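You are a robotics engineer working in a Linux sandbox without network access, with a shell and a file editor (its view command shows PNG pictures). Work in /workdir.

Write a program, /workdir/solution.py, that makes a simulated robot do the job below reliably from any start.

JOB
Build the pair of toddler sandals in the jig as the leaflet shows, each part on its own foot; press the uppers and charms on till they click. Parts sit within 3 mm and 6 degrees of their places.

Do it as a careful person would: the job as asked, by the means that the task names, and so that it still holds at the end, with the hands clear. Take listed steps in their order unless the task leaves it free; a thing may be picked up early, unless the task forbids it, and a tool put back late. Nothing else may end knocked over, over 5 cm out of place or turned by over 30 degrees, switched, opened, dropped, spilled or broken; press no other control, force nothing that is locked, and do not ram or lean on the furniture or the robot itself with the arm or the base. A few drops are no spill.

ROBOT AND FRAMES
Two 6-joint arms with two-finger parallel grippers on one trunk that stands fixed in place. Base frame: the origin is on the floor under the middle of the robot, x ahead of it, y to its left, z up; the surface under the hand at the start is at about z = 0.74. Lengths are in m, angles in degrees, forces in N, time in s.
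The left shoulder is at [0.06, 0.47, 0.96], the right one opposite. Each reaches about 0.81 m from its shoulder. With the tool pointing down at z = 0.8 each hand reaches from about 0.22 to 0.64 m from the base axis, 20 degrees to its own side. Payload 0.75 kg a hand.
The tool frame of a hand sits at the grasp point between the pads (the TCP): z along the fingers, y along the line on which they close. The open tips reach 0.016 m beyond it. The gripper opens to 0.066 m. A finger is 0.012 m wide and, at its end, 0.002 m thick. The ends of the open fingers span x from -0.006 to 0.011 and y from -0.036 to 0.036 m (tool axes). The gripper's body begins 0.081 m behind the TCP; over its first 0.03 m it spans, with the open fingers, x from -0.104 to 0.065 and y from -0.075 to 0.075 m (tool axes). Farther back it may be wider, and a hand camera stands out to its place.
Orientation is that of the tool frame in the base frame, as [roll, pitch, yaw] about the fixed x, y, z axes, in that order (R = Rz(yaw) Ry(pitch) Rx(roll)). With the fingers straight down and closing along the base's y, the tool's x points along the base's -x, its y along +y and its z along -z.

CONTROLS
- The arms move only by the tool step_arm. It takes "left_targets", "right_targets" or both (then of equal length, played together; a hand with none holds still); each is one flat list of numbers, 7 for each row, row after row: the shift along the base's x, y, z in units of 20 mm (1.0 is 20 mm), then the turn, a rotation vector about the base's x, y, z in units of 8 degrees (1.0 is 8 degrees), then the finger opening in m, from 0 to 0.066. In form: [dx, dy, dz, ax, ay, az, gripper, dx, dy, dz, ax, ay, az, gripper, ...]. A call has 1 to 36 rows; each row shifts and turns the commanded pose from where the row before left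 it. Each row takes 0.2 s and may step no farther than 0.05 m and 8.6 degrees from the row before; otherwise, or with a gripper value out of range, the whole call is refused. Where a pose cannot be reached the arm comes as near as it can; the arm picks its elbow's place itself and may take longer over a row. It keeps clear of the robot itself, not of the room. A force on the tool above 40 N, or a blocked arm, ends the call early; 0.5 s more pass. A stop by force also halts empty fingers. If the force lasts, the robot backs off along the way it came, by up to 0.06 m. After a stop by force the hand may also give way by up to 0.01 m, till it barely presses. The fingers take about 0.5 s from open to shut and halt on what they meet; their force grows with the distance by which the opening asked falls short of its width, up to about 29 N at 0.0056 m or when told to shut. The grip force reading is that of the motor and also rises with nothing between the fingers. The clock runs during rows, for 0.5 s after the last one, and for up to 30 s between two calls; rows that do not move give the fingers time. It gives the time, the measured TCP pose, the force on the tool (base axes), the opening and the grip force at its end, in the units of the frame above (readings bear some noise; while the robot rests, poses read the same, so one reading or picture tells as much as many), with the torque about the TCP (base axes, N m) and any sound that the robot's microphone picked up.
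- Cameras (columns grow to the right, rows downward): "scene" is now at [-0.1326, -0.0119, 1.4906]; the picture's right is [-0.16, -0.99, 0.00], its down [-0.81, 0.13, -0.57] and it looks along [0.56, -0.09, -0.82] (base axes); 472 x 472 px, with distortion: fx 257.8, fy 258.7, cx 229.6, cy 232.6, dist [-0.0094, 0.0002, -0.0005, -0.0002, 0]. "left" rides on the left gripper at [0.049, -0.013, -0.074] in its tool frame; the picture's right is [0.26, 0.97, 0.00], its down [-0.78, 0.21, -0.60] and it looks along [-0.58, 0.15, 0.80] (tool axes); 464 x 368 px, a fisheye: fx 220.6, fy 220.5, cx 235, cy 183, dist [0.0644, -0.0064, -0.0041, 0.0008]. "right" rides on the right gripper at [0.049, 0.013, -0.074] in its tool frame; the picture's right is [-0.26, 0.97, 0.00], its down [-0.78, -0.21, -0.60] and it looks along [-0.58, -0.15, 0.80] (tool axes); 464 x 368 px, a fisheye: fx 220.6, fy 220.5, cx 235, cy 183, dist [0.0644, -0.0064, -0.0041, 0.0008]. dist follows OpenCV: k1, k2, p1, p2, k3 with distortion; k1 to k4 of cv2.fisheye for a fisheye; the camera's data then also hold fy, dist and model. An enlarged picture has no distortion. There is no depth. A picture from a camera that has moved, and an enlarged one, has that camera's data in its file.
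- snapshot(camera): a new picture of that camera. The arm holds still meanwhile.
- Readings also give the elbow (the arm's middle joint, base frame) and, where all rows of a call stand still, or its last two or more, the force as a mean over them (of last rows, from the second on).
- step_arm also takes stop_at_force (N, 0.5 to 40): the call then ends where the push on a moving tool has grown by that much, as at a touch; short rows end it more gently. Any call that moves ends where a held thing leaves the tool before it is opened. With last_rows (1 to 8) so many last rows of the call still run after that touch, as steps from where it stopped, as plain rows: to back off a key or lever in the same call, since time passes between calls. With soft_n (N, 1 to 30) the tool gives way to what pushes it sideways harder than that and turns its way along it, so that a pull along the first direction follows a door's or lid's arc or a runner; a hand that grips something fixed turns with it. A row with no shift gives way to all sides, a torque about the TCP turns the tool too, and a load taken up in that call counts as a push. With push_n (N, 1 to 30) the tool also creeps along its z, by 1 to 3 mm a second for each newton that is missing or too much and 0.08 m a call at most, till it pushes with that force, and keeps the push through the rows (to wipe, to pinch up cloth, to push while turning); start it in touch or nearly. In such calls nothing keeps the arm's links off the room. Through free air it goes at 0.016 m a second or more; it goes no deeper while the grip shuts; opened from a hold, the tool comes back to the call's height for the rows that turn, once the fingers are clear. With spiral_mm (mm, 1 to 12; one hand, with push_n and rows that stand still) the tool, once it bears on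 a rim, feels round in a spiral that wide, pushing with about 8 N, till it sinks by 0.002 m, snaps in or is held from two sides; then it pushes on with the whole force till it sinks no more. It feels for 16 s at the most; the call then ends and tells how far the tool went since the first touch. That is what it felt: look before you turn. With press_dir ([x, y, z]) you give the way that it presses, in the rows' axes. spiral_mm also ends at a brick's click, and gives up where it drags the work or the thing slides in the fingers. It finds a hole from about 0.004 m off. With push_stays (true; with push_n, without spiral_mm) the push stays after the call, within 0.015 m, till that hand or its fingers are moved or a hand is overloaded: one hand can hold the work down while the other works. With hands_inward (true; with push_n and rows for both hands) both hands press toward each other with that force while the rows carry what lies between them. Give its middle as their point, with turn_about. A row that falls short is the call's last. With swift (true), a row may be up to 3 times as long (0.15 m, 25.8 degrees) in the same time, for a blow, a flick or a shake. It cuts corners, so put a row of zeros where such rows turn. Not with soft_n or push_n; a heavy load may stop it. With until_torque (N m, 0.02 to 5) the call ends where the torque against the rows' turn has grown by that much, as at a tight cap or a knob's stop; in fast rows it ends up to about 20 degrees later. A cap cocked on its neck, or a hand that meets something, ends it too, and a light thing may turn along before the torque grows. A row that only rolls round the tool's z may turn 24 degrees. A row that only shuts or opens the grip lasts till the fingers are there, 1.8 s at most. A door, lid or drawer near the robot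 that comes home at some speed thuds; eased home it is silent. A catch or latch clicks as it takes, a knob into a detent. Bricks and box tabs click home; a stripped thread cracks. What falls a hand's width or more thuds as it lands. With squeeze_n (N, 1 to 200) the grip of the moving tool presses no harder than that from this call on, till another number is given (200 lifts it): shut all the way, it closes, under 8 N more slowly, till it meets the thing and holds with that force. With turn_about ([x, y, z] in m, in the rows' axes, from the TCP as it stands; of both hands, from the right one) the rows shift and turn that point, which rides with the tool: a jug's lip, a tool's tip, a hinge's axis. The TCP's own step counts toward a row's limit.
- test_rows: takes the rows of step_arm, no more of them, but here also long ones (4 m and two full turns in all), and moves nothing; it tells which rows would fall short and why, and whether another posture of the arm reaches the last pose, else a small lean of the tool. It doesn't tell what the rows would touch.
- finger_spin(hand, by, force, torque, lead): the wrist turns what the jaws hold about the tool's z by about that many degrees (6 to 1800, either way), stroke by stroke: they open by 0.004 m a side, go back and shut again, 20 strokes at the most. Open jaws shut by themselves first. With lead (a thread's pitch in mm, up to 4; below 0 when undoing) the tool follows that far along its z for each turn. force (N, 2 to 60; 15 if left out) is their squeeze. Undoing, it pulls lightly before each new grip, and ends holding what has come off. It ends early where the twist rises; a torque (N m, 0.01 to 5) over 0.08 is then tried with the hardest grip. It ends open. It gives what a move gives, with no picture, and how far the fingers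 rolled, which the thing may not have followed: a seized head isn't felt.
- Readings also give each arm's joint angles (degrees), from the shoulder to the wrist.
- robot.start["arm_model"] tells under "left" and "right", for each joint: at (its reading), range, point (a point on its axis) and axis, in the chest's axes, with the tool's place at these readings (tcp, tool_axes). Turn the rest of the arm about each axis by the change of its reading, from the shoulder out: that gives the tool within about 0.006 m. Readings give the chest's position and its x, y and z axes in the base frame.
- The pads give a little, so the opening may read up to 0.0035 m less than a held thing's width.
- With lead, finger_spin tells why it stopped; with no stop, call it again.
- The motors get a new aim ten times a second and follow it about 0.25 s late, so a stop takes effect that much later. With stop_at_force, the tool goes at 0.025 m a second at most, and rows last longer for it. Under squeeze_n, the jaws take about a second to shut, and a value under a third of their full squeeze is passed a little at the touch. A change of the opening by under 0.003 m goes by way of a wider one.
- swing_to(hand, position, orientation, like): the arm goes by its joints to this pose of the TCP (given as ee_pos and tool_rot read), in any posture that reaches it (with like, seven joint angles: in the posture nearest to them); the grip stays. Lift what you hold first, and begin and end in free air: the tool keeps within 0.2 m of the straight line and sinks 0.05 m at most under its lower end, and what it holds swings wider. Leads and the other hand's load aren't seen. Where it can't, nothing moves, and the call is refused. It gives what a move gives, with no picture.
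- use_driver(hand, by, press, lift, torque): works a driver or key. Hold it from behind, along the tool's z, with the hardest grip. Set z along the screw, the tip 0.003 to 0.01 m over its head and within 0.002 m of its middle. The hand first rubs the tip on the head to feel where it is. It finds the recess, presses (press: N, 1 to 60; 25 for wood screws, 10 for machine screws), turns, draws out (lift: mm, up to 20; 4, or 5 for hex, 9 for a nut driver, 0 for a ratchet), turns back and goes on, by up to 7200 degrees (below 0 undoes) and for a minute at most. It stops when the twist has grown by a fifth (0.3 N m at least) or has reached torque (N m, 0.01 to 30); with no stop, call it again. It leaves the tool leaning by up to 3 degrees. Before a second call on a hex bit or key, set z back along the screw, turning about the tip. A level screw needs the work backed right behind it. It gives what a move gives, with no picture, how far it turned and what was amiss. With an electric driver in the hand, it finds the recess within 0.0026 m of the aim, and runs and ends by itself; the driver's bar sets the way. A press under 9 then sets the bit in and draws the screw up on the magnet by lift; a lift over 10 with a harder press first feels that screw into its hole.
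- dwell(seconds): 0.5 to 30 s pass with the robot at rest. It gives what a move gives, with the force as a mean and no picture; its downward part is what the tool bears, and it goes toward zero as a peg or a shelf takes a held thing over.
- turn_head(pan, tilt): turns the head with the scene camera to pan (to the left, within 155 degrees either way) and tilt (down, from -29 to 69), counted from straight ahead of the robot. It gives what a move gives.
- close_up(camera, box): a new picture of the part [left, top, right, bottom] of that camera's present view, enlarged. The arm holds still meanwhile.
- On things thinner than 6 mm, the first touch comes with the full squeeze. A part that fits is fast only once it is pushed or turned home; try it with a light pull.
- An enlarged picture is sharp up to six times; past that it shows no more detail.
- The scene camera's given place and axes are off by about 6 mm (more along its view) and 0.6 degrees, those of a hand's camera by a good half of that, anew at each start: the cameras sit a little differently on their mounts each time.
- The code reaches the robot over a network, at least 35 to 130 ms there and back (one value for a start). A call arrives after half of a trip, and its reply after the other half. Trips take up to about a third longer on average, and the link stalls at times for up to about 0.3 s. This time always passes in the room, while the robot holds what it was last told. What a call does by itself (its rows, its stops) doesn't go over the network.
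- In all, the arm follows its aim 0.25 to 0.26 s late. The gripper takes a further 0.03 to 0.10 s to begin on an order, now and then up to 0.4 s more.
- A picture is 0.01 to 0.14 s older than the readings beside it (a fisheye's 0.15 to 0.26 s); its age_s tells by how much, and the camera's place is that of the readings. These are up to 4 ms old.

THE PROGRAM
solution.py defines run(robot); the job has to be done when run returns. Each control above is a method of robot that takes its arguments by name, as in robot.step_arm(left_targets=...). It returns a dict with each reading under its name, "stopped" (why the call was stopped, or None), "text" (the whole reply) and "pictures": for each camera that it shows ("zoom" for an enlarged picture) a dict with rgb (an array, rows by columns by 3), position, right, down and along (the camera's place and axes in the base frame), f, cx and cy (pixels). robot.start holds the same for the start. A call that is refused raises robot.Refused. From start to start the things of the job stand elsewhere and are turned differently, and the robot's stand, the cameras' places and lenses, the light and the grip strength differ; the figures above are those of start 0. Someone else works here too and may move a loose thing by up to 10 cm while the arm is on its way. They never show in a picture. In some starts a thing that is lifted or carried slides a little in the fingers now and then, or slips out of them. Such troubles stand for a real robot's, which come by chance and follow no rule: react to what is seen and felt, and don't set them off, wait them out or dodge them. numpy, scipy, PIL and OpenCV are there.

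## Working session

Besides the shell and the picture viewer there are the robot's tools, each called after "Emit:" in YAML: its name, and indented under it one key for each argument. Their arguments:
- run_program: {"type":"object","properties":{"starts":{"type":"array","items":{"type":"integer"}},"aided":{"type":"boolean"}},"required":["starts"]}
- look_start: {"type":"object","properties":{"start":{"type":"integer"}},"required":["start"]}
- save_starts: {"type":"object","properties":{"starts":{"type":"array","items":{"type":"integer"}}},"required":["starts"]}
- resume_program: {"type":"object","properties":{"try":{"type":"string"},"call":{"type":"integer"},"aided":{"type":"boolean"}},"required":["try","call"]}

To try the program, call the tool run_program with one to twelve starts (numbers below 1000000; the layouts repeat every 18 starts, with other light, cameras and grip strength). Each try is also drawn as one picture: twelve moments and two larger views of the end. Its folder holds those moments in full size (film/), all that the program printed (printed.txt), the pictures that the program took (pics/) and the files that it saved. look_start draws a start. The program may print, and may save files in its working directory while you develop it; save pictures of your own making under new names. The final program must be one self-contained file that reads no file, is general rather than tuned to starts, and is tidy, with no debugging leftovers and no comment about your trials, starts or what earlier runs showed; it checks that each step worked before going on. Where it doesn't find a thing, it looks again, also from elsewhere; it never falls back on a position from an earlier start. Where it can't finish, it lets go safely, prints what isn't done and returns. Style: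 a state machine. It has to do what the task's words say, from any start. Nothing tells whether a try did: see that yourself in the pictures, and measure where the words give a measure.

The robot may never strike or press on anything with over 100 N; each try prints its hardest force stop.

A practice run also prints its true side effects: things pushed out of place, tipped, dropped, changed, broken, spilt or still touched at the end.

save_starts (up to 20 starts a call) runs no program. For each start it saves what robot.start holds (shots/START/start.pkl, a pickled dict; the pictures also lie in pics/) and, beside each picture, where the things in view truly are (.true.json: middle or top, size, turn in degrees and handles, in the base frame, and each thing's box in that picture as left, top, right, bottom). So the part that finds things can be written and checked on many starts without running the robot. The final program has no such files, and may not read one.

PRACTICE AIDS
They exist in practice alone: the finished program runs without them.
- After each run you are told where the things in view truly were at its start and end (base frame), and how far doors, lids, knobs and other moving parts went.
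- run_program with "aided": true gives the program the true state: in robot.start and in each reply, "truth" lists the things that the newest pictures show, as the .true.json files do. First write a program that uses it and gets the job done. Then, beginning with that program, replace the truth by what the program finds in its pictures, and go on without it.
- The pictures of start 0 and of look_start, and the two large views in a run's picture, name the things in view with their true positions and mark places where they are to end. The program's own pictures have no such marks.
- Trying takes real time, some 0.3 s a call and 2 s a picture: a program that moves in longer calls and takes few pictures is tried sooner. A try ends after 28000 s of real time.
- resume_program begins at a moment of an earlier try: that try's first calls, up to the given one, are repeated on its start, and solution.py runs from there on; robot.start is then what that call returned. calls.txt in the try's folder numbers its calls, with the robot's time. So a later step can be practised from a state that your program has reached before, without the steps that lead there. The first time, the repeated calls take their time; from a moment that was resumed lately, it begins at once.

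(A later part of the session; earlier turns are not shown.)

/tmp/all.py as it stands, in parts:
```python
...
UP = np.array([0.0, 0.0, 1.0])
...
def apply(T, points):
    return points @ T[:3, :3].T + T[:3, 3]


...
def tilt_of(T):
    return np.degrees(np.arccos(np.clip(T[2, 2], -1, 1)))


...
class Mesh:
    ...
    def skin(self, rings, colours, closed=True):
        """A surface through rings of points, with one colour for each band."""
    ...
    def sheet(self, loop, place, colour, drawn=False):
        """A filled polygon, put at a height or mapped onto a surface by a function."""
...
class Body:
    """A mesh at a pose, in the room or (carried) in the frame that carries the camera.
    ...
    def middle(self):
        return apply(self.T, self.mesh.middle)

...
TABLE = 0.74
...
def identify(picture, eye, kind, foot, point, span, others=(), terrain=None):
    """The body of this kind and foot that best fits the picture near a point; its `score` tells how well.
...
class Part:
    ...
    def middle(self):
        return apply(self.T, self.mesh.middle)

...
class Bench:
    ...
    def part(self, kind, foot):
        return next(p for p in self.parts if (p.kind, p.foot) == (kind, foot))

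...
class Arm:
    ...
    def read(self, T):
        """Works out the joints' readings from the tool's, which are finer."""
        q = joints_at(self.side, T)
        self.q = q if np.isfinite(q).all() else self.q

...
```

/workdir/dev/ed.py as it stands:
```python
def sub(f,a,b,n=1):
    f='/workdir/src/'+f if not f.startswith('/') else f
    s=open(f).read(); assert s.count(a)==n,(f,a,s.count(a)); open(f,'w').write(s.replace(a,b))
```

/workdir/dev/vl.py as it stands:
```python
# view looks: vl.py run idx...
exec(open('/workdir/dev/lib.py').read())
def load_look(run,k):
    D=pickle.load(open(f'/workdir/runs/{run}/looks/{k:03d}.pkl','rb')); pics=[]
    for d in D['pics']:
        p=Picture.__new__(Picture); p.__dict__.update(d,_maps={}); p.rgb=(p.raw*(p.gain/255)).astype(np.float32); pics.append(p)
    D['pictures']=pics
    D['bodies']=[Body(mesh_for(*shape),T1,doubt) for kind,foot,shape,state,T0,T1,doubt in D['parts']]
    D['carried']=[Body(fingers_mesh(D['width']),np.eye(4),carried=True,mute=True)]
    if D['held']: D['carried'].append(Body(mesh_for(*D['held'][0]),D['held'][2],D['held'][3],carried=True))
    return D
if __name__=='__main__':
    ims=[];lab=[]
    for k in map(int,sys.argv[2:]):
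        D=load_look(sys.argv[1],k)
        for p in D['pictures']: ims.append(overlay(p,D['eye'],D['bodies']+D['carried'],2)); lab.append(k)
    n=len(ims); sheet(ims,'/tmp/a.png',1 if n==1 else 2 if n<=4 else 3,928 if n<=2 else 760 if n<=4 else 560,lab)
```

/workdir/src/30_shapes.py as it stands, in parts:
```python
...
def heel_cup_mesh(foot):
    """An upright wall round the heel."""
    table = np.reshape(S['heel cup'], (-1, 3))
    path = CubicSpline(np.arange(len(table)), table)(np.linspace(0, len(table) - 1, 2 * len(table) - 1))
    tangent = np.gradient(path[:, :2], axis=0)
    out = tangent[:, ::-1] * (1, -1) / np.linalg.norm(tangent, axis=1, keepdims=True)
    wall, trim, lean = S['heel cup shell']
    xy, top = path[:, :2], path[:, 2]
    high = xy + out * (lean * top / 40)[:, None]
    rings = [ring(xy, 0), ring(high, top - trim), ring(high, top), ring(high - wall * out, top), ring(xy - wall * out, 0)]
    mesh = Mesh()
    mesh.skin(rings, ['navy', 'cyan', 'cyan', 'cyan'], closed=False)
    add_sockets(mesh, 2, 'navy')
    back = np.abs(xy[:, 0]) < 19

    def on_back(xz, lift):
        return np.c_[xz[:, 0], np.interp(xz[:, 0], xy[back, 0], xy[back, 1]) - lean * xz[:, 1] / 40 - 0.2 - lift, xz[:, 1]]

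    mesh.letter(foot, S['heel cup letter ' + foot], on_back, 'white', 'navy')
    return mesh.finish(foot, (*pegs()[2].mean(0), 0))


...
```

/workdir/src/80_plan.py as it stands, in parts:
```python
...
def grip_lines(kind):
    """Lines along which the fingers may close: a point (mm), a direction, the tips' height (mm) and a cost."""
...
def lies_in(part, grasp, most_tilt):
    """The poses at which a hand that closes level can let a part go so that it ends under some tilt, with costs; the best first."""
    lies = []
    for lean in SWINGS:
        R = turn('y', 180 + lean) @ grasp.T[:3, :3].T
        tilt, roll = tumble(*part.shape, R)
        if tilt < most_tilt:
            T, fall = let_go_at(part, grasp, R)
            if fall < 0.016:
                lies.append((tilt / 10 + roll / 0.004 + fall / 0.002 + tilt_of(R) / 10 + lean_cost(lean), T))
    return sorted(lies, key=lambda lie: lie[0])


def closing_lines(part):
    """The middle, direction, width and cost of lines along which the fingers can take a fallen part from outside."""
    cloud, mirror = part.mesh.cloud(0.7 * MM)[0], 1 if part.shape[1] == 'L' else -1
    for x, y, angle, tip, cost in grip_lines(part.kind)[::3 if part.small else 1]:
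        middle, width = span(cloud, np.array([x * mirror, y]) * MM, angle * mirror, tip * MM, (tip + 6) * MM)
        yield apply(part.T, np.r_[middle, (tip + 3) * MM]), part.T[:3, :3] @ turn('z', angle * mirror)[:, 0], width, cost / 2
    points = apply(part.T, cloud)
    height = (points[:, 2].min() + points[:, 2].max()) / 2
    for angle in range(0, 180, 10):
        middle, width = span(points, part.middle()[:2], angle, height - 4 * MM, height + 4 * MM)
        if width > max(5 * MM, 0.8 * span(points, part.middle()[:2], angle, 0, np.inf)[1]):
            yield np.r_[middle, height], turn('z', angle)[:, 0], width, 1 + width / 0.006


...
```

View /tmp/a.png

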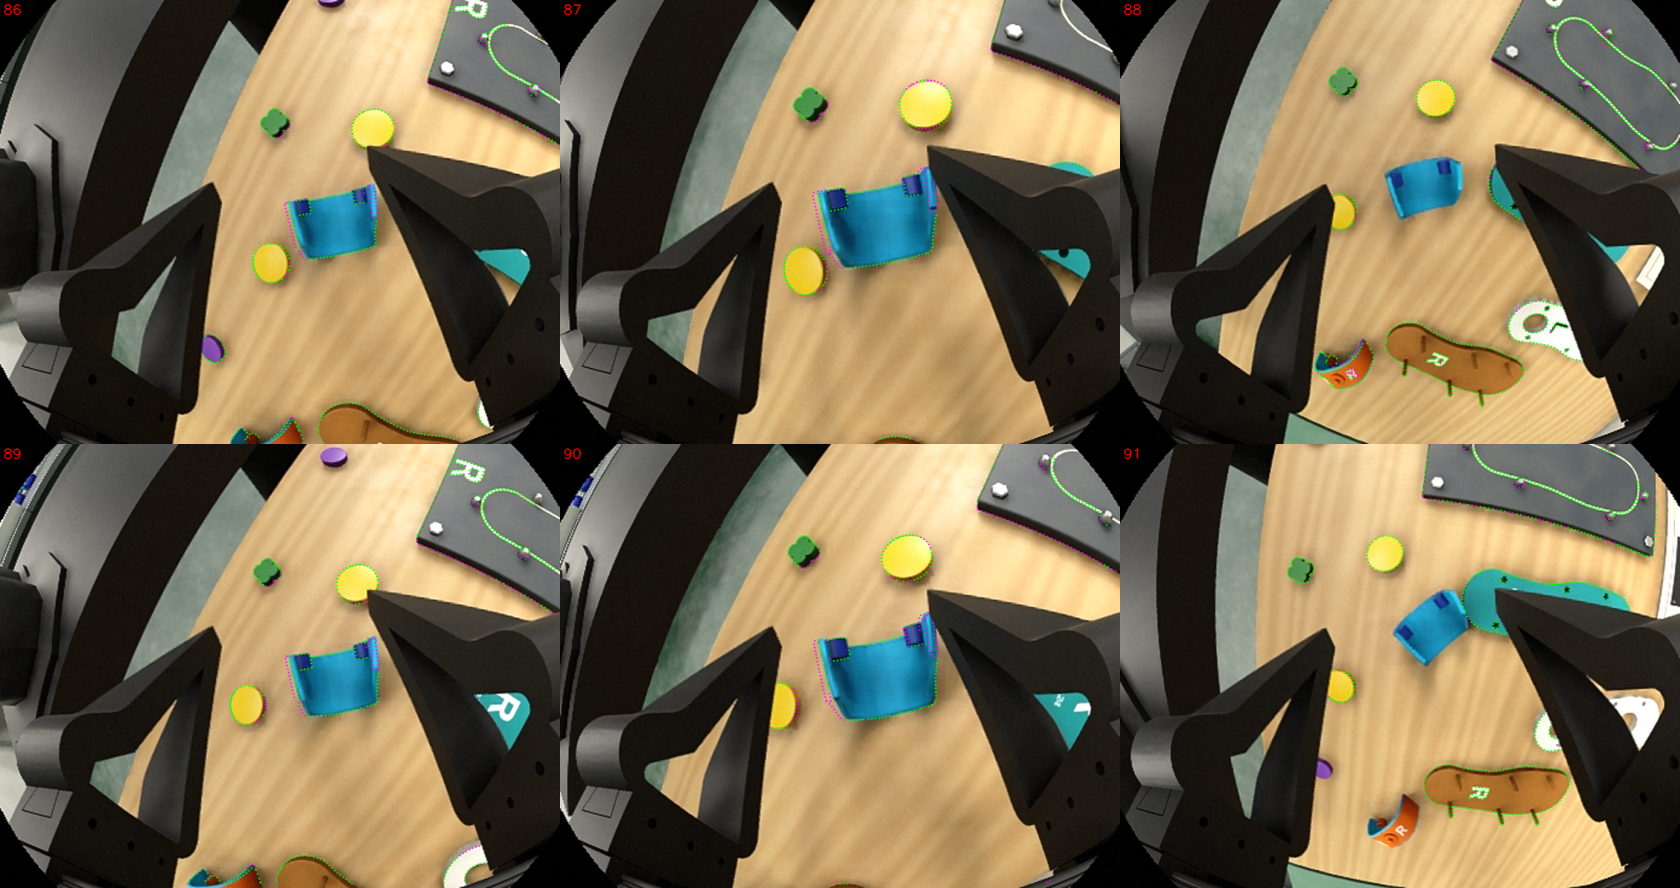

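```bash
cd /workdir; sed -n '/\[344 532s/,/\[512/p' runs/032_start20/log.txt | grep -E "look#|examine|scouted" | cut -c1-130 | head -60;  python3 dev/vl.py 032_start20 56 57 58 60 61 62 2>&1 | tail -3; sed -n 1,109p src/20_mesh.py
```

```text
[346 544s 874r] look#54 right blur 1.7 d [ 0.01 -0.02 -0.09 -0.    0.02 -0.01] Ljig:0.81/98 Lmids:1.00/38 Rheel:1.00/21 Ltoe :1.00
[347 544s 879r] scouted [ 0.35 -0.41  0.76] (np.float64(0.51), np.float64(0.43), True, 72, array([ 0.37, -0.36,  0.73])) true-est 
[349 551s 885r] look#55 right blur 1.9 d [ 0.08 -0.01 -0.25 -0.03 -0.02 -0.  ] Rheel:1.00/18 Rfoot:0.83/103 Ltoe :0.94/106 Rstra:0
[350 551s 887r] scouted [ 0.37 -0.41  0.76] (np.float64(0.56), np.float64(0.51), np.True_, 153, array([ 0.36, -0.42,  0.75])) true
[352 557s 895r] examine left heel cup {'left heel cup': (np.float64(0.73), np.True_, 153)} [-0.3  -0.47 -0.65  0.37 -0.71 -0.17]
[352 557s 895r] look#56 right blur 2.8 d [ 0.01 -0.17  0.14 -0.04 -0.07  0.  ] Lmids:1.00/49 Rheel:1.00/26 Rfoot:1.00/14 Ltoe :0.9
[354 561s 900r] examine left heel cup {'left heel cup': (np.float64(0.65), np.True_, 153)} [ 0.16 -0.14 -0.22  0.4  -0.26  0.25]
[354 561s 900r] look#57 right blur 2.0 d [ 0.32  0.18  0.06  0.02 -0.02  0.02] Lmids:0.99/92 Rheel:1.00/33 Ltoe :0.88/165 Lclov:0.
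[360 576s 917r] look#58 right blur 2.8 d [-0.01 -0.15 -0.17 -0.08 -0.15  0.02] Routs:0.95/87 Rheel:0.84/38 Rstra:0.43/46
[366 585s 930r] examine left heel cup {'left heel cup': (np.float64(0.4), np.True_, 153)} [ -6.88   0.9   29.7  -82.47 -14.14  -7.
[366 585s 931r] look#59 right blur 1.9 d [ 0.22 -1.02  0.56 -0.25 -0.01  0.11] Routs:0.96/78 Rheel:0.81/37 Rstra:0.69/278
[378 598s 952r] look#60 right blur 2.8 d [ 0.07 -0.04 -0.17 -0.09 -0.03 -0.  ] Routs:1.00/74 Lmids:0.97/113 Rheel:1.00/23 Rstra:0.
[379 598s 953r] scouted [ 0.48 -0.58  0.76] (np.float64(0.53), np.float64(0.45), np.True_, 153, array([ 0.47, -0.57,  0.76])) true
[381 602s 958r] look#61 right blur 2.2 d [-0.21  0.11  0.43  0.01  0.02 -0.05] Routs:1.00/27 Lmids:0.99/184 Rheel:0.95/21 Ltoe :0.
[382 602s 959r] scouted [ 0.45 -0.56  0.76] (np.float64(0.38), np.float64(0.29), np.False_, 0, array([ 0.47, -0.56,  0.76])) true-
[384 607s 964r] look#62 right blur 2.6 d [ 0.11  0.17 -0.28 -0.02  0.01 -0.04] Ljig:0.17/12 Rheel:0.93/15 Ltoe :0.83/66 Rstra:0.63
[385 607s 967r] scouted [ 0.49 -0.57  0.76] (np.float64(0.64), np.float64(0.54), np.True_, 153, array([ 0.47, -0.56,  0.75])) true
[387 614s 975r] examine left heel cup {'left heel cup': (np.float64(0.73), np.True_, 154)} [-0.38 -2.72  1.09 -1.05  1.06  0.18]
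[387 614s 975r] look#63 right blur 2.9 d [-0.34  0.53 -0.24 -0.04  0.03 -0.02] Ljig:0.46/79 Routs:0.95/21 Lmids:0.95/143 Rheel:0.5
[389 618s 979r] look#64 right blur 1.8 d [-0.15  0.13 -0.31 -0.01  0.02  0.03] Ljig:0.28/74 Routs:0.95/21 Lmids:0.87/125 Rheel:0.5
[395 630s 993r] look#65 right blur 2.7 d [-0.3   0.15  0.45  0.05  0.17  0.1 ] Routs:1.00/108 Lmids:1.00/99 Rfoot:0.33/40 Ltoe :0.
[401 639s 1006r] examine left heel cup {'left heel cup': (np.float64(0.38), np.False_, 0)} [ -5.39  28.49  15.14   3.28 -99.73 146
[401 639s 1006r] look#66 right blur 1.6 d [-0.12  0.03  0.68  0.07  0.11  0.01] Routs:1.00/99 Lmids:0.99/122 Rheel:0.41/22 Rfoot:0
[413 652s 1027r] look#67 right blur 2.7 d [-0.34 -0.21 -0.22 -0.06 -0.02 -0.04] Routs:0.99/81 Lmids:1.00/85 Rheel:0.83/24 Rstra:0.
[414 652s 1028r] scouted [ 0.48 -0.57  0.76] (np.float64(0.57), np.float64(0.48), np.True_, 153, array([ 0.47, -0.56,  0.76])) tru
[416 659s 1035r] examine left heel cup {'left heel cup': (np.float64(0.77), np.True_, 153)} [ 1.24 -0.38  1.78 -0.29 -0.27 -0.13]
[416 659s 1036r] look#68 right blur 2.7 d [-0.03  0.4  -0.33  0.02 -0.07  0.04] Ljig:0.37/83 Routs:0.86/22 Lmids:0.98/144 Rheel:0.
[418 664s 1040r] look#69 right blur 1.8 d [-0.11  0.14 -0.17  0.01 -0.07  0.01] Ljig:0.31/83 Routs:1.00/19 Lmids:0.93/123 Rheel:0.
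[425 678s 1057r] look#70 right blur 2.6 d [-0.1   0.06  0.68  0.02  0.26  0.07] Routs:0.99/109 Lmids:1.00/102 Rfoot:0.74/38 Ltoe :
[431 687s 1070r] examine left heel cup {'left heel cup': (np.float64(0.35), np.False_, 0)} [  -1.67   31.31   22.91   33.47   78.4
[431 687s 1071r] look#71 right blur 1.7 d [-0.07  0.42  0.26  0.16  0.    0.01] Routs:1.00/95 Lmids:1.00/128 Rfoot:0.75/51 Ltoe :0
[443 700s 1094r] look#72 right blur 2.7 d [-0.18 -0.25 -0.22 -0.05 -0.03 -0.03] Routs:1.00/86 Lmids:1.00/69 Rheel:1.00/23 Rstra:0.
[444 700s 1096r] scouted [ 0.48 -0.58  0.76] (np.float64(0.52), np.float64(0.44), np.True_, 153, array([ 0.47, -0.57,  0.75])) tru
[445 700s 1098r] scouted [ 0.47 -0.59  0.76] (np.float64(0.49), np.float64(0.43), np.True_, 153, array([ 0.47, -0.57,  0.75])) tru
[447 705s 1103r] look#73 right blur 2.2 d [-0.24  0.11  0.27 -0.01 -0.01 -0.04] Routs:1.00/27 Lmids:0.99/184 Rheel:0.76/21 Ltoe :0
[448 705s 1106r] scouted [ 0.45 -0.56  0.76] (np.float64(0.37), np.float64(0.28), np.False_, 0, array([ 0.47, -0.56,  0.76])) true
[450 709s 1111r] look#74 right blur 2.5 d [-0.06  0.15 -0.37  0.01 -0.04 -0.01] Ljig:0.18/11 Rheel:0.93/15 Ltoe :0.86/66 Rstra:0.6
[451 709s 1114r] scouted [ 0.49 -0.57  0.76] (np.float64(0.63), np.float64(0.53), np.True_, 153, array([ 0.47, -0.57,  0.75])) tru
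[453 715s 1123r] examine left heel cup {'left heel cup': (np.float64(0.66), np.True_, 152)} [-0.79 -0.66  0.87  0.53  1.03  0.75]
[453 715s 1123r] look#75 right blur 2.6 d [ 0.19 -0.22 -0.37 -0.01 -0.27  0.13] Lmids:0.98/182 Rheel:1.00/27 Rfoot:0.81/42 Lclov:0
[455 720s 1129r] examine left heel cup {'left heel cup': (np.float64(0.43), np.True_, 153)} [-0.13  0.06 -0.13 -0.33 -0.06 -0.06]
[455 720s 1129r] look#76 right blur 2.0 d [-0.17 -0.43 -0.08 -0.01  0.1   0.01] Lmids:0.98/193 Rheel:0.74/27 Lclov:0.61/18
[468 734s 1153r] look#77 right blur 2.5 d [-0.15 -0.13 -0.14 -0.07  0.03 -0.02] Routs:0.99/84 Lmids:1.00/75 Rheel:1.00/21 Rstra:0.
[469 734s 1155r] scouted [ 0.48 -0.58  0.76] (np.float64(0.51), np.float64(0.43), np.True_, 153, array([ 0.47, -0.57,  0.75])) tru
[470 734s 1158r] scouted [ 0.47 -0.59  0.76] (np.float64(0.46), np.float64(0.4), np.True_, 153, array([ 0.47, -0.57,  0.75])) true
[472 739s 1162r] look#78 right blur 2.0 d [ 0.04  0.05  0.27 -0.04  0.01 -0.01] Routs:1.00/76 Lmids:0.98/117 Rheel:0.95/22 Rstra:0
[473 739s 1164r] scouted [ 0.45 -0.56  0.76] (np.float64(0.37), np.float64(0.3), np.True_, 152, array([ 0.47, -0.57,  0.75])) true
[475 743s 1169r] look#79 right blur 2.5 d [ 0.01 -0.21 -0.25 -0.    0.   -0.01] Ljig:0.18/11 Rheel:1.00/14 Ltoe :0.91/66 Rstra:0.6
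[476 743s 1172r] scouted [ 0.49 -0.58  0.76] (np.float64(0.67), np.float64(0.58), np.True_, 152, array([ 0.47, -0.57,  0.75])) tru
[478 749s 1179r] examine left heel cup {'left heel cup': (np.float64(0.64), np.True_, 152)} [-1.01 -0.99  0.49  0.15  0.98  0.54]
[478 749s 1179r] look#80 right blur 2.6 d [ 0.07 -0.32 -0.2  -0.01 -0.19  0.1 ] Lmids:0.99/182 Rheel:1.00/27 Rfoot:0.77/44 Lclov:0
[480 753s 1184r] examine left heel cup {'left heel cup': (np.float64(0.5), np.True_, 152)} [ 0.03 -0.11 -0.56 -0.02 -0.19  0.14]
[480 753s 1184r] look#81 right blur 1.9 d [-0.25 -0.26 -0.11 -0.02  0.11  0.02] Lmids:0.99/192 Rheel:0.74/27 Lclov:0.61/18
[485 766s 1201r] look#82 right blur 2.6 d [ 0.25  0.14 -0.42  0.08 -0.11  0.08] Ljig:0.40/72 Routs:0.95/63 Lmids:0.90/130 Rheel:0.
[491 776s 1216r] examine left heel cup {'left heel cup': (np.float64(0.36), np.True_, 150)} [ -1.27  -3.46  27.47 -80.12 -31.87 -1
[491 776s 1216r] look#83 right blur 1.7 d [-0.36 -0.07  0.46 -0.09 -0.01 -0.06] Ljig:0.26/323 Routs:1.00/68 Lmids:0.97/318 Rheel:0
[507 792s 1242r] look#84 right blur 2.5 d [-0.08  0.24  0.13 -0.02 -0.02 -0.12] Routs:1.00/25 Lmids:0.98/178 Rheel:0.95/20 Ltoe :0
[508 792s 1244r] scouted [ 0.46 -0.5   0.76] (np.float64(0.61), np.float64(0.55), np.True_, 153, array([ 0.45, -0.52,  0.75])) tru
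[510 799s 1254r] examine left heel cup {'left heel cup': (np.float64(0.55), np.False_, 0)} [  -2.6    13.35   27.12   16.2  -172.2
[510 799s 1255r] look#85 right blur 2.6 d [-0.15  0.12  0.26  0.08  0.01 -0.06] Ljig:0.38/119 Routs:0.99/79 Lmids:1.00/115 Rheel:0


# ---------------------------------------------------------------- meshes

COLOURS = ('any', 'black', 'grey', 'white', 'brown', 'teal', 'cyan', 'navy', 'orange', 'yellow', 'purple',
           'pink', 'green', 'red', 'wood')
COLOUR = {name: i for i, name in enumerate(COLOURS)}


def ring(xy, z):
    return np.c_[xy, np.broadcast_to(z, len(xy))]


def oval(centre, a, b=None, n=16):
    t = np.linspace(0, 2 * np.pi, n, endpoint=False)
    return np.asarray(centre) + np.c_[a * np.cos(t), (b or a) * np.sin(t)]


def normals(loop):
    """Outward normals of a loop that runs counter-clockwise."""
    t = np.roll(loop, -1, 0) - np.roll(loop, 1, 0)
    return t[:, ::-1] * (1, -1) / np.linalg.norm(t, axis=1, keepdims=True)


def subdivide(loop, n):
    step = (np.roll(loop, -1, 0) - loop)[:, None] * (np.arange(n) / n)[:, None]
    return (loop[:, None] + step).reshape(-1, loop.shape[1])


class Mesh:
    """Coloured triangles, built in mm. Each edge keeps the far corners of its two faces (-1: always drawn)."""

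    def __init__(self):
        self.vertices, self.faces, self.colours, self.edges = [], [], [], []

    def _add(self, points):
        first = sum(len(v) for v in self.vertices)
        self.vertices.append(np.asarray(points, float))
        return first + np.arange(len(points))

    def skin(self, rings, colours, closed=True):
        """A surface through rings of points, with one colour for each band."""
        rings = np.asarray(rings, float)
        index = self._add(rings.reshape(-1, 3)).reshape(rings.shape[:2])
        if closed:
            index = np.c_[index, index[:, 0]]
        bands, n = index.shape[0] - 1, index.shape[1] - 1
        colours = [colours] * bands if isinstance(colours, str) else colours
        for i in range(bands + 1):
            drawn = i in (0, bands) or colours[i] != colours[i - 1]
            for j in range(n):
                far = (-1, -1) if drawn else (index[i - 1, j], index[i + 1, j + 1])
                self.edges.append((index[i, j], index[i, j + 1], *far))
        for i in range(bands):
            for j in range(n):
                a, b, c, d = index[i, j], index[i, j + 1], index[i + 1, j + 1], index[i + 1, j]
                self.faces += [(a, b, c), (a, c, d)]
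                self.colours += [COLOUR[colours[i]]] * 2
                self.edges.append((a, c, b, d))
                self.edges.append((a, d, c, index[i, (j - 1) % n]) if closed or j else (a, d, -1, -1))
            if not closed:
                self.edges.append((index[i, n], index[i + 1, n], -1, -1))

    def sheet(self, loop, place, colour, drawn=False):
        """A filled polygon, put at a height or mapped onto a surface by a function."""
        index = self._add(place(loop) if callable(place) else ring(loop, place))
        contour = loop.astype(np.float32)
        for triangle in Delaunay(loop, qhull_options='QJ').simplices:
            if cv2.pointPolygonTest(contour, tuple(loop[triangle].mean(0)), True) > 1e-3:
                self.faces.append(tuple(index[triangle]))
                self.colours.append(COLOUR[colour])
        if drawn:
            self.edges += [(a, b, -1, -1) for a, b in zip(index, np.roll(index, -1))]

    def prism(self, loop, low, high, colour, side=None):
        self.skin([ring(loop, low), ring(loop, high)], side or colour)
        self.sheet(loop, high, colour)

    def post(self, centre, profile, colour, n=10):
        """A round post with a profile of (radius, height) pairs."""
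        self.skin([ring(oval(centre, r, n=n), z) for r, z in profile], colour)
        self.sheet(oval(centre, profile[-1][0], n=n), profile[-1][1], colour)

    def letter(self, foot, layout, place, colour, ground):
        """Prints L or R so that it reads rightly once the mesh of a right foot is mirrored."""
        x, y, height, width, slant = layout
        stretch = np.array([(width if foot == 'L' else -width, 0), (slant, height)])
        for k, name in enumerate(['glyph L'] if foot == 'L' else ['glyph R', 'glyph R eye']):
            points = subdivide(S[name].reshape(-1, 2) / 20, 2 if foot == 'R' else 3) @ stretch + (x, y)
            self.sheet(points, lambda xy: place(xy, 0.06 * (k + 1)), ground if k else colour, drawn=True)

    def finish(self, foot='L', origin=(0, 0, 0)):
        self.vertices = (np.concatenate(self.vertices) - origin) * MM * ((1, 1, 1) if foot == 'L' else (-1, 1, 1))
        self.faces, self.colours, self.edges = np.array(self.faces), np.array(self.colours), np.array(self.edges)
        self.low, self.high = self.vertices.min(0), self.vertices.max(0)
        self.middle = (self.low + self.high) / 2
        self.radius = np.linalg.norm(self.vertices - self.middle, axis=1).max()
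        return self

    @lru_cache(maxsize=None)
    def cloud(self, spacing):
        """Points spread over the surface, and their colours."""
        corners = self.vertices[self.faces]
        area = np.linalg.norm(np.cross(corners[:, 1] - corners[:, 0], corners[:, 2] - corners[:, 0]), axis=1) / 2
        chance = np.random.default_rng(0)
        face = chance.choice(len(area), int(6 * area.sum() / spacing ** 2), p=area / area.sum())
        points = np.einsum('nk,nkj->nj', chance.dirichlet((1, 1, 1), len(face)), corners[face])
        _, first = np.unique(np.round(points / spacing) @ (1, 1e3, 1e6), return_index=True)
        return points[first], self.colours[face[first]]
```

View /tmp/a.png

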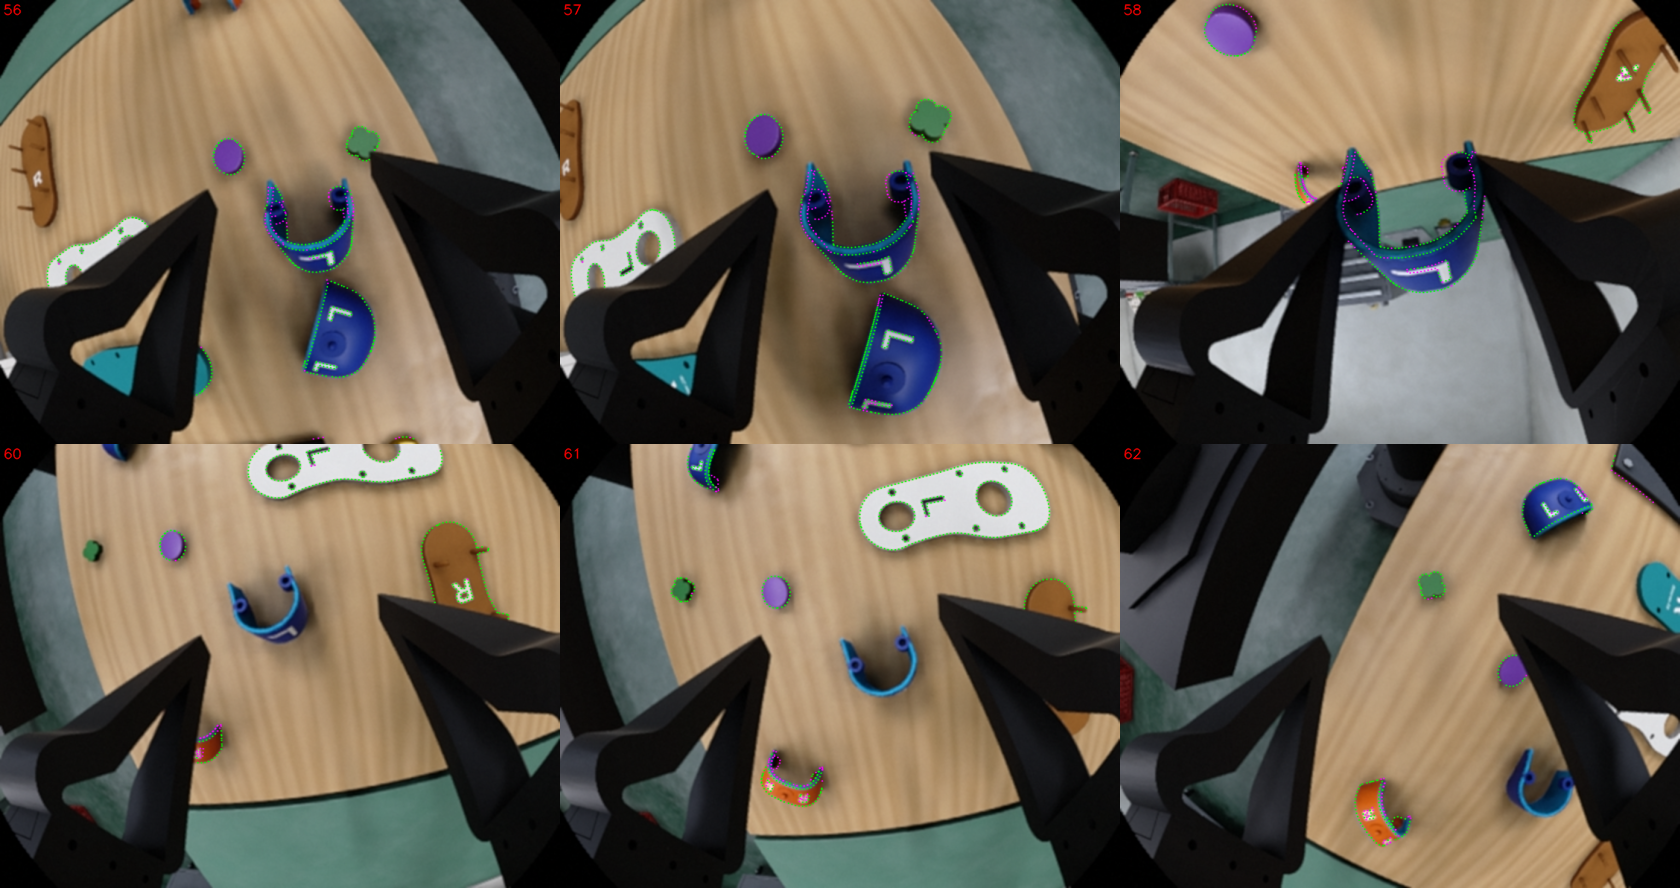

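```bash
cd /workdir; cp -r src dev/src_bak11; cat > /tmp/t_id.py <<'E'
exec(open('/workdir/dev/vl.py').read().split("if __name__")[0])
class FlatT:
    def under(s,p,m=1): return np.full(p.shape[:-1],TABLE)
for run,ks in (('032_start20',(56,57,63,64,68,69,75,76,80,81,85)),('032_start22',(83,84,86,87,89,90))):
    for k in ks:
        D=load_look(run,k); 
        c=[(b,p) for b,p in zip(D['bodies'],D['parts']) if p[0]=='heel cup' and p[1]=='L']
        if not c: print(k,'none'); continue
        b,p=c[0]; others=[Body(x.mesh,x.T,carried=x.carried,mute=True) for x in D['bodies']+D['carried'] if x is not b]
        r=identify(D['pictures'][-1],D['eye'],'heel cup','L',b.middle(),0.012,others,FlatT())
        print(run,k,r and (round(r.score,2),round(r.support,2),round(tilt_of(r.T)),np.round(r.T[2,:3],2)),flush=True)
E
python3 /tmp/t_id.py
python3 - <<'E'
exec(open('/workdir/dev/ed.py').read())
sub('30_shapes.py',"""    mesh.skin(rings, ['navy', 'cyan', 'cyan', 'cyan'], closed=False)
""","""    mesh.skin(rings, ['navy', 'cyan', 'cyan', 'cyan'], closed=False)
    mesh.sheet(np.r_[xy, (xy - wall * out)[::-1]], 0, 'cyan')
""")
E
echo; python3 /tmp/t_id.py
```

```text
032_start20 56 (np.float64(0.74), np.float64(0.62), 153, array([ 0.  , -0.45, -0.89]))
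032_start20 57 (np.float64(0.65), np.float64(0.55), 153, array([ 0.  , -0.46, -0.89]))
032_start20 63 (np.float64(0.7), np.float64(0.64), 154, array([ 0.  , -0.44, -0.9 ]))
032_start20 64 (np.float64(0.92), np.float64(0.79), 153, array([ 0.02, -0.45, -0.89]))
032_start20 68 (np.float64(0.75), np.float64(0.69), 153, array([ 0.  , -0.45, -0.89]))
032_start20 69 (np.float64(0.87), np.float64(0.74), 153, array([ 0.02, -0.46, -0.89]))
032_start20 75 (np.float64(0.63), np.float64(0.53), 152, array([-0.  , -0.47, -0.88]))
032_start20 76 (np.float64(0.47), np.float64(0.38), 152, array([-0.01, -0.46, -0.89]))
032_start20 80 (np.float64(0.65), np.float64(0.56), 152, array([-0.  , -0.47, -0.88]))
032_start20 81 (np.float64(0.52), np.float64(0.42), 152, array([-0.  , -0.46, -0.89]))
032_start20 85 (np.float64(0.55), np.float64(0.44), 0, array([-0.,  0.,  1.]))
032_start22 83 (np.float64(0.66), np.float64(0.56), 96, array([-0.23,  0.97, -0.11]))
032_start22 84 (np.float64(0.82), np.float64(0.62), 95, array([-0.33,  0.94, -0.09]))
032_start22 86 (np.float64(0.86), np.float64(0.67), 97, array([-0.22,  0.97, -0.12]))
032_start22 87 (np.float64(0.82), np.float64(0.63), 96, array([-0.32,  0.94, -0.1 ]))
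032_start22 89 (np.float64(0.81), np.float64(0.61), 96, array([-0.23,  0.97, -0.11]))
032_start22 90 (np.float64(0.83), np.float64(0.63), 96, array([-0.28,  0.95, -0.1 ]))

032_start20 56 (np.float64(0.93), np.float64(0.8), 153, array([ 0.  , -0.45, -0.89]))
032_start20 57 (np.float64(0.86), np.float64(0.75), 153, array([ 0.  , -0.45, -0.89]))
032_start20 63 (np.float64(0.88), np.float64(0.82), 153, array([ 0.01, -0.45, -0.89]))
032_start20 64 (np.float64(0.92), np.float64(0.79), 154, array([ 0.02, -0.45, -0.89]))
032_start20 68 (np.float64(0.84), np.float64(0.78), 153, array([ 0.01, -0.45, -0.89]))
032_start20 69 (np.float64(0.91), np.float64(0.78), 153, array([ 0.02, -0.45, -0.89]))
032_start20 75 (np.float64(0.88), np.float64(0.75), 153, array([-0.  , -0.46, -0.89]))
032_start20 76 (np.float64(0.66), np.float64(0.55), 153, array([-0.  , -0.45, -0.89]))
032_start20 80 (np.float64(0.84), np.float64(0.72), 153, array([-0.01, -0.46, -0.89]))
032_start20 81 (np.float64(0.68), np.float64(0.57), 153, array([ 0.  , -0.45, -0.89]))
032_start20 85 (np.float64(0.79), np.float64(0.68), 154, array([-0.01, -0.43, -0.9 ]))
032_start22 83 (np.float64(0.62), np.float64(0.52), 97, array([-0.24,  0.97, -0.11]))
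032_start22 84 (np.float64(0.85), np.float64(0.65), 95, array([-0.34,  0.94, -0.09]))
032_start22 86 (np.float64(0.84), np.float64(0.65), 97, array([-0.22,  0.97, -0.12]))
032_start22 87 (np.float64(0.83), np.float64(0.64), 96, array([-0.32,  0.94, -0.1 ]))
032_start22 89 (np.float64(0.79), np.float64(0.6), 96, array([-0.24,  0.97, -0.11]))
032_start22 90 (np.float64(0.8), np.float64(0.61), 96, array([-0.28,  0.95, -0.1 ]))
```

```bash
cd /workdir; cat > /tmp/t_id2.py <<'E'
exec(open('/workdir/dev/vl.py').read().split("if __name__")[0])
class FlatT:
    def under(s,p,m=1): return np.full(p.shape[:-1],TABLE)
for f in 'LR': print([np.round(R[2],2).tolist() for R in toppled_lies('heel cup',f)])
real=toppled_lies
for run,ks in (('032_start22',(86,87,90)),):
    for k in ks:
        D=load_look(run,k); 
        c=[(b,p) for b,p in zip(D['bodies'],D['parts']) if p[0]=='heel cup' and p[1]=='L']
        b,p=c[0]; others=[Body(x.mesh,x.T,carried=x.carried,mute=True) for x in D['bodies']+D['carried'] if x is not b]
        for foot in 'LR':
          for ux in (-0.55,-0.4,-0.2,0,0.2,0.4):
            up=np.array([ux,np.sqrt(1-ux*ux),-0.07]); up/=np.linalg.norm(up)
            toppled_lies=lambda k,f:[Rotation.align_vectors([UP],[up])[0].as_matrix()]
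            r=identify(D['pictures'][-1],D['eye'],'heel cup',foot,b.middle(),0.012,others,FlatT())
            print(run,k,foot,ux,r and (round(float(r.score),2),round(float(r.support),2),round(tilt_of(r.T)),np.round(r.T[2,:3],2),np.round(r.middle()*1000,1),round(apply(r.T,r.mesh.vertices)[:,2].min()*1000,1)),flush=True)
E
python3 /tmp/t_id2.py
```

```text
[[0.25, -0.97, 0.02], [-0.13, 0.99, -0.04], [-0.0, -0.38, -0.93]]
[[-0.26, -0.96, -0.06], [0.09, 0.99, -0.06], [-0.0, -0.38, -0.93]]
032_start22 86 L -0.55 (0.82, 0.64, 97, array([-0.26,  0.96, -0.12]), array([ 325.5, -345.5,  765.9]), np.float64(739.2))
032_start22 86 L -0.4 (0.84, 0.65, 97, array([-0.24,  0.96, -0.12]), array([ 325.7, -345.4,  766.3]), np.float64(739.7))
032_start22 86 L -0.2 (0.85, 0.66, 97, array([-0.23,  0.97, -0.12]), array([ 325.7, -345.3,  766.3]), np.float64(739.8))
032_start22 86 L 0 (0.83, 0.64, 97, array([-0.21,  0.97, -0.12]), array([ 325.9, -345.2,  766.3]), np.float64(739.8))
032_start22 86 L 0.2 (0.57, 0.41, 93, array([ 0.24,  0.97, -0.04]), array([ 327.2, -342. ,  766. ]), np.float64(740.4))
032_start22 86 L 0.4 (0.55, 0.42, 91, array([ 0.24,  0.97, -0.02]), array([ 327.2, -341.4,  766.6]), np.float64(740.6))
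032_start22 86 R -0.55 (0.63, 0.46, 96, array([-0.48,  0.87, -0.11]), array([ 327.2, -343.6,  763.3]), np.float64(737.4))
032_start22 86 R -0.4 (0.59, 0.41, 97, array([-0.48,  0.87, -0.11]), array([ 327.4, -344. ,  763.9]), np.float64(737.9))
032_start22 86 R -0.2 (0.74, 0.54, 97, array([-0.14,  0.98, -0.12]), array([ 327.1, -344.4,  765.8]), np.float64(739.4))
032_start22 86 R 0 (0.73, 0.53, 97, array([-0.09,  0.99, -0.12]), array([ 327.3, -344.3,  765.6]), np.float64(739.1))
032_start22 86 R 0.2 (0.71, 0.54, 97, array([-0.05,  0.99, -0.12]), array([ 327. , -344.4,  765.3]), np.float64(738.9))
032_start22 86 R 0.4 (0.42, 0.27, 89, array([0.33, 0.94, 0.02]), array([ 322.5, -344.6,  766.9]), np.float64(739.6))
032_start22 87 L -0.55 (0.84, 0.65, 96, array([-0.33,  0.94, -0.1 ]), array([ 327.3, -344.9,  767.2]), np.float64(740.8))
032_start22 87 L -0.4 (0.84, 0.64, 96, array([-0.33,  0.94, -0.1 ]), array([ 327.3, -344.9,  767.4]), np.float64(740.9))
032_start22 87 L -0.2 (0.84, 0.64, 96, array([-0.32,  0.94, -0.1 ]), array([ 327.4, -344.8,  767.3]), np.float64(740.8))
032_start22 87 L 0 (0.8, 0.62, 96, array([-0.3 ,  0.95, -0.1 ]), array([ 327.4, -344.7,  767.2]), np.float64(740.8))
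032_start22 87 L 0.2 (0.46, 0.31, 91, array([ 0.07,  1.  , -0.02]), array([ 324.9, -343.6,  765. ]), np.float64(739.0))
032_start22 87 L 0.4 (0.43, 0.27, 89, array([0.37, 0.93, 0.02]), array([ 324.1, -344.5,  766.6]), np.float64(739.8))
032_start22 87 R -0.55 (0.52, 0.34, 93, array([-0.56,  0.83, -0.05]), array([ 328.5, -342.5,  765.4]), np.float64(740.4))
032_start22 87 R -0.4 (0.73, 0.53, 96, array([-0.23,  0.97, -0.1 ]), array([ 329. , -343.7,  766.4]), np.float64(740.3))
032_start22 87 R -0.2 (0.68, 0.47, 96, array([-0.19,  0.98, -0.11]), array([ 328.7, -343.9,  765.7]), np.float64(739.6))
032_start22 87 R 0 (0.64, 0.45, 96, array([-0.15,  0.98, -0.1 ]), array([ 328.6, -343.9,  765.6]), np.float64(739.5))
032_start22 87 R 0.2 (0.61, 0.45, 96, array([-0.14,  0.98, -0.1 ]), array([ 328.4, -344. ,  765.2]), np.float64(739.1))
032_start22 87 R 0.4 (0.42, 0.27, 90, array([0.44, 0.9 , 0.  ]), array([ 323.5, -344.2,  766.9]), np.float64(740.1))
032_start22 90 L -0.55 (0.83, 0.64, 96, array([-0.3 ,  0.95, -0.1 ]), array([ 345.9, -340.8,  766.5]), np.float64(740.0))
032_start22 90 L -0.4 (0.84, 0.64, 96, array([-0.29,  0.95, -0.11]), array([ 346. , -340.8,  766.9]), np.float64(740.4))
032_start22 90 L -0.2 (0.82, 0.63, 96, array([-0.29,  0.95, -0.11]), array([ 346.1, -340.7,  767. ]), np.float64(740.5))
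032_start22 90 L 0 (0.78, 0.61, 96, array([-0.27,  0.96, -0.1 ]), array([ 346. , -340.6,  766.7]), np.float64(740.3))
032_start22 90 L 0.2 (0.47, 0.32, 91, array([ 0.09,  1.  , -0.02]), array([ 343.9, -339.5,  766.1]), np.float64(740.0))
032_start22 90 L 0.4 (0.37, 0.21, 88, array([0.37, 0.93, 0.04]), array([ 342.8, -341.9,  766.7]), np.float64(739.6))
032_start22 90 R -0.55 (0.5, 0.32, 93, array([-0.54,  0.84, -0.05]), array([ 346.8, -337.9,  764.8]), np.float64(739.8))
032_start22 90 R -0.4 (0.69, 0.5, 96, array([-0.22,  0.97, -0.1 ]), array([ 347. , -339.7,  765.9]), np.float64(739.8))
032_start22 90 R -0.2 (0.68, 0.48, 96, array([-0.22,  0.97, -0.1 ]), array([ 346.9, -339.7,  765.6]), np.float64(739.6))
032_start22 90 R 0 (0.7, 0.5, 96, array([-0.18,  0.98, -0.1 ]), array([ 347.1, -339.6,  765.6]), np.float64(739.5))
032_start22 90 R 0.2 (0.66, 0.51, 95, array([-0.19,  0.98, -0.09]), array([ 346.7, -339.7,  765. ]), np.float64(739.0))
032_start22 90 R 0.4 (0.42, 0.28, 86, array([0.34, 0.94, 0.08]), array([ 342.4, -337.9,  768.6]), np.float64(740.3))
```

```bash
cd /workdir; python3 - <<'E'
exec(open('/workdir/dev/ed.py').read())
sub('80_plan.py',"""    for x, y, angle, tip, cost in grip_lines(part.kind)[::3 if part.small else 1]:
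        middle, width""","""    for x, y, angle, tip, cost in grip_lines(part.kind)[::3 if part.small else 1]:
        y -= 9 * (part.kind == 'heel cup')  # a finger could pass the end of its shorter side
        middle, width""")
sub('80_plan.py',"""        if tilt < most_tilt:
            T, fall""","""        if tilt < most_tilt and (tilt < tilt_of(R) + 15 or most_tilt > 180):  # what rolls the wrong way may roll on
            T, fall""")
E
for l in 1 4; do python3 dev/t_right2.py $l 6 | cut -c1-330 & done; wait
```

```text
1 toe cap 91 [ 0.  1. -0.] 25(30,-36) | 19(-36,36) | 37(0,-54,f11) | 91(0,0)>19(-36,36) | 25(30,-36) | 19(-36,36) 1.1
1 toe cap 137 [-0.  -0.7 -0.7] 41(-48,48) | 41(48,-48) | 137(0,0)>41(-48,48) | 41(48,-48) | 41(-48,48) | 41(48,-48) 1.1
1 strap 90 [ 0. -1.  0.] 12(-30,48,f7) | 12(-36,42,f1) | 12(-36,42,f1) | 12(-36,42,f1) | 12(-30,48,f7) | 90(15,15)>12(-36,42,f1) 1.2
1 strap 91 [ 0.  1. -0.] 28(30,-54) | 13(-36,42) | 13(-36,42) | 13(-36,42) | 7(42,-42) | 13(-36,42) 1.1
1 strap 146 [-0.6  0.1 -0.8] 95(34,-42)>13(-36,42) | 91(-38,42)>12(-36,42,f1) | 91(-38,42)>23(-30,48) | 95(34,-42)>13(-36,42) | 95(-34,42)>13(-36,42) | 95(34,-42)>13(-36,42) 1.9
1 strap 148 [ 0.5 -0.1 -0.9] 93(35,-42)>12(30,-48,f5) | 99(35,-42)>13(-36,42) | 99(35,-42)>13(-36,42) | 99(35,-42)>13(-36,42) | 99(35,-42)>13(-36,42) | 93(-35,42)>23(-36,42) 1.8
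1 strap 155 [-0.   0.4 -0.9] 89(30,-36)>13(-36,42) | 89(30,-36)>13(-36,42) | 89(30,-36)>13(-36,42) | 89(30,-36)>13(-36,42) | 89(30,-36)>13(-36,42) | 98(-15,42)>31(42,-42) 2.1
1 heel cup 89 [ 0.2 -1.   0. ] 5(40,-42) | 1(-46,42) | 1(-46,42) | 1(-46,42) | 1(-46,42) | 39(-36,42) 1.2
1 heel cup 93 [-0.1  1.  -0. ] 3(-48,42) | 3(-48,42) | 3(-48,42) | 15(-36,42) | 10(-36,48) | 15(-36,42) 1.1
1 heel cup 158 [-0.  -0.4 -0.9] 80(42,-36)>1(-46,42) | 106(48,-48)>9(-42,42) | 80(42,-36)>1(-46,42) | 106(48,-48)>9(-42,42) | 80(-42,36)>11(29,-48) | 80(-42,36)>11(-35,42) 2.5
1 star 89 [ 0.6 -0.8  0. ] 23(-29,36) | 23(28,-36) | 17(-34,36,f1) | 17(-34,36,f1) | 32(-15,42) | 23(34,-30) 0.9
1 star 180 [-0.  0. -1.] 96(-42,42)>23(-29,36) | 96(-42,42)>23(-29,36) | 96(-42,42)>23(-29,36) | 96(-42,42)>23(-29,36) | 96(-42,42)>23(-29,36) | 96(-42,42)>18(-34,36,f1) 1.8
1 heart 88 [0.7 0.7 0. ] 16(-35,36,f1) | 40(0,48,f3) | 16(-35,36,f1) | 16(-35,36,f1) | 22(29,-36,f1) | 31(-15,42) 0.9
1 heart 180 [-0.  0. -1.] 102(-36,42,f1)>16(-35,36,f1) | 102(-36,42,f1)>22(29,-36,f1) | 102(-36,42,f1)>16(-35,36,f1) | 108(-36,36)>28(-29,36) | 102(-36,42,f1)>22(29,-36,f1) | 102(-36,42,f1)>16(-35,36,f1) 1.2
1 ball cushion 90 [ 1.  -0.1  0. ] 18(-30,42) | 12(36,-42,f1) | 12(-36,42) | 12(-36,42) | 12(-36,42) | 12(-36,42) 0.4
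4 toe cap 91 [ 0.  1. -0.] 19(-36,36) | 91(-36,-36)>19(-36,36) | 19(-36,36) | 25(30,-36) | 37(0,-54,f11) | 19(-36,36) 1.1
4 toe cap 137 [-0.  -0.7 -0.7] 41(-48,48) | 41(48,-48) | 137(0,0)>41(-48,48) | 41(-48,48) | 41(-48,48) | 41(-48,48) 1.1
4 strap 90 [ 0. -1.  0.] 12(-36,42,f1) | 12(-36,42,f1) | 12(-36,42,f1) | 12(36,-42) | 12(-42,36,f1) | 12(-36,42,f1) 1.0
4 strap 91 [ 0.  1. -0.] 13(-36,42) | 91(0,0)>13(-36,42) | 12(-42,42) | 13(-36,42) | 13(-36,42) | 13(-36,42) 1.3
4 strap 146 [-0.6  0.1 -0.8] 91(-38,42)>12(-36,42,f1) | 95(34,-42)>13(-36,42) | 95(34,-42)>13(-36,42) | 95(34,-42)>13(-36,42) | 91(-42,36)>90(0,0)>12(-36,42,f1) | 95(34,-42)>13(-36,42) 2.1
4 strap 148 [ 0.5 -0.1 -0.9] 99(35,-42)>13(-36,42) | 93(-35,42)>40(-36,48) | 93(35,-42)>90(0,0)>12(-36,42,f1) | 93(-35,42)>40(-36,48) | 93(-35,42)>40(-36,48) | 92(42,-42)>90(0,0)>12(-36,42,f1) 2.2
4 strap 155 [-0.   0.4 -0.9] 89(30,-36)>40(-36,60,f10) | 89(30,-36)>13(-36,42) | 89(30,-36)>40(-36,60,f10) | 89(30,-36)>40(-36,60,f10) | 89(30,-36)>40(-36,60,f10) | 89(30,-36)>13(-36,42) 2.1
4 heel cup 89 [ 0.2 -1.   0. ] 5(-40,42) | 1(-46,42) | 7(-36,48) | 1(-46,42) | 11(-35,42) | 26(-15,48) 1.1
4 heel cup 93 [-0.1  1.  -0. ] 9(-42,42) | 21(30,-42) | 21(30,-42) | 3(-48,42) | 9(42,-42) | 15(36,-42) 1.2
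4 heel cup 158 [-0.  -0.4 -0.9] 80(-42,36)>11(29,-48) | 80(36,-42)>1(-46,42) | 106(48,-48)>3(-48,42) | 80(-42,36)>26(-15,48) | 80(42,-36)>11(-29,48) | 80(-42,36)>11(-29,48) 2.4
4 star 89 [ 0.6 -0.8  0. ] 17(-34,36,f1) | 17(-34,36,f1) | 17(-34,36,f1) | 17(-34,36,f1) | 17(-34,36,f1) | 17(-34,36,f1) 0.9
4 star 180 [-0.  0. -1.] 96(-42,42)>17(-34,36,f1) | 96(-42,42)>18(-34,36,f1) | 96(-42,42)>23(-29,36) | 96(-42,42)>23(-29,36) | 96(-42,42)>18(-34,36,f1) | 96(-42,42)>18(-34,36,f1) 1.9
4 heart 88 [0.7 0.7 0. ] 40(0,48,f3) | 16(-35,36,f1) | 16(-35,36,f1) | 16(36,-36,f3) | 16(-35,36,f1) | 16(-35,36,f1) 0.8
4 heart 180 [-0.  0. -1.] 96(-42,42)>18(-29,36) | 102(-36,42)>16(-35,36,f1) | 96(42,-42)>28(-30,36,f1) | 102(-36,42,f1)>31(-15,42) | 96(-42,42)>18(-29,36) | 96(-42,42)>18(-29,36) 1.2
4 ball cushion 90 [ 1.  -0.1  0. ] 24(-30,42) | 12(36,-42,f1) | 33(-15,42) | 18(-30,42) | 12(-36,42) | 90(36,36)>12(-36,42) 0.4
```

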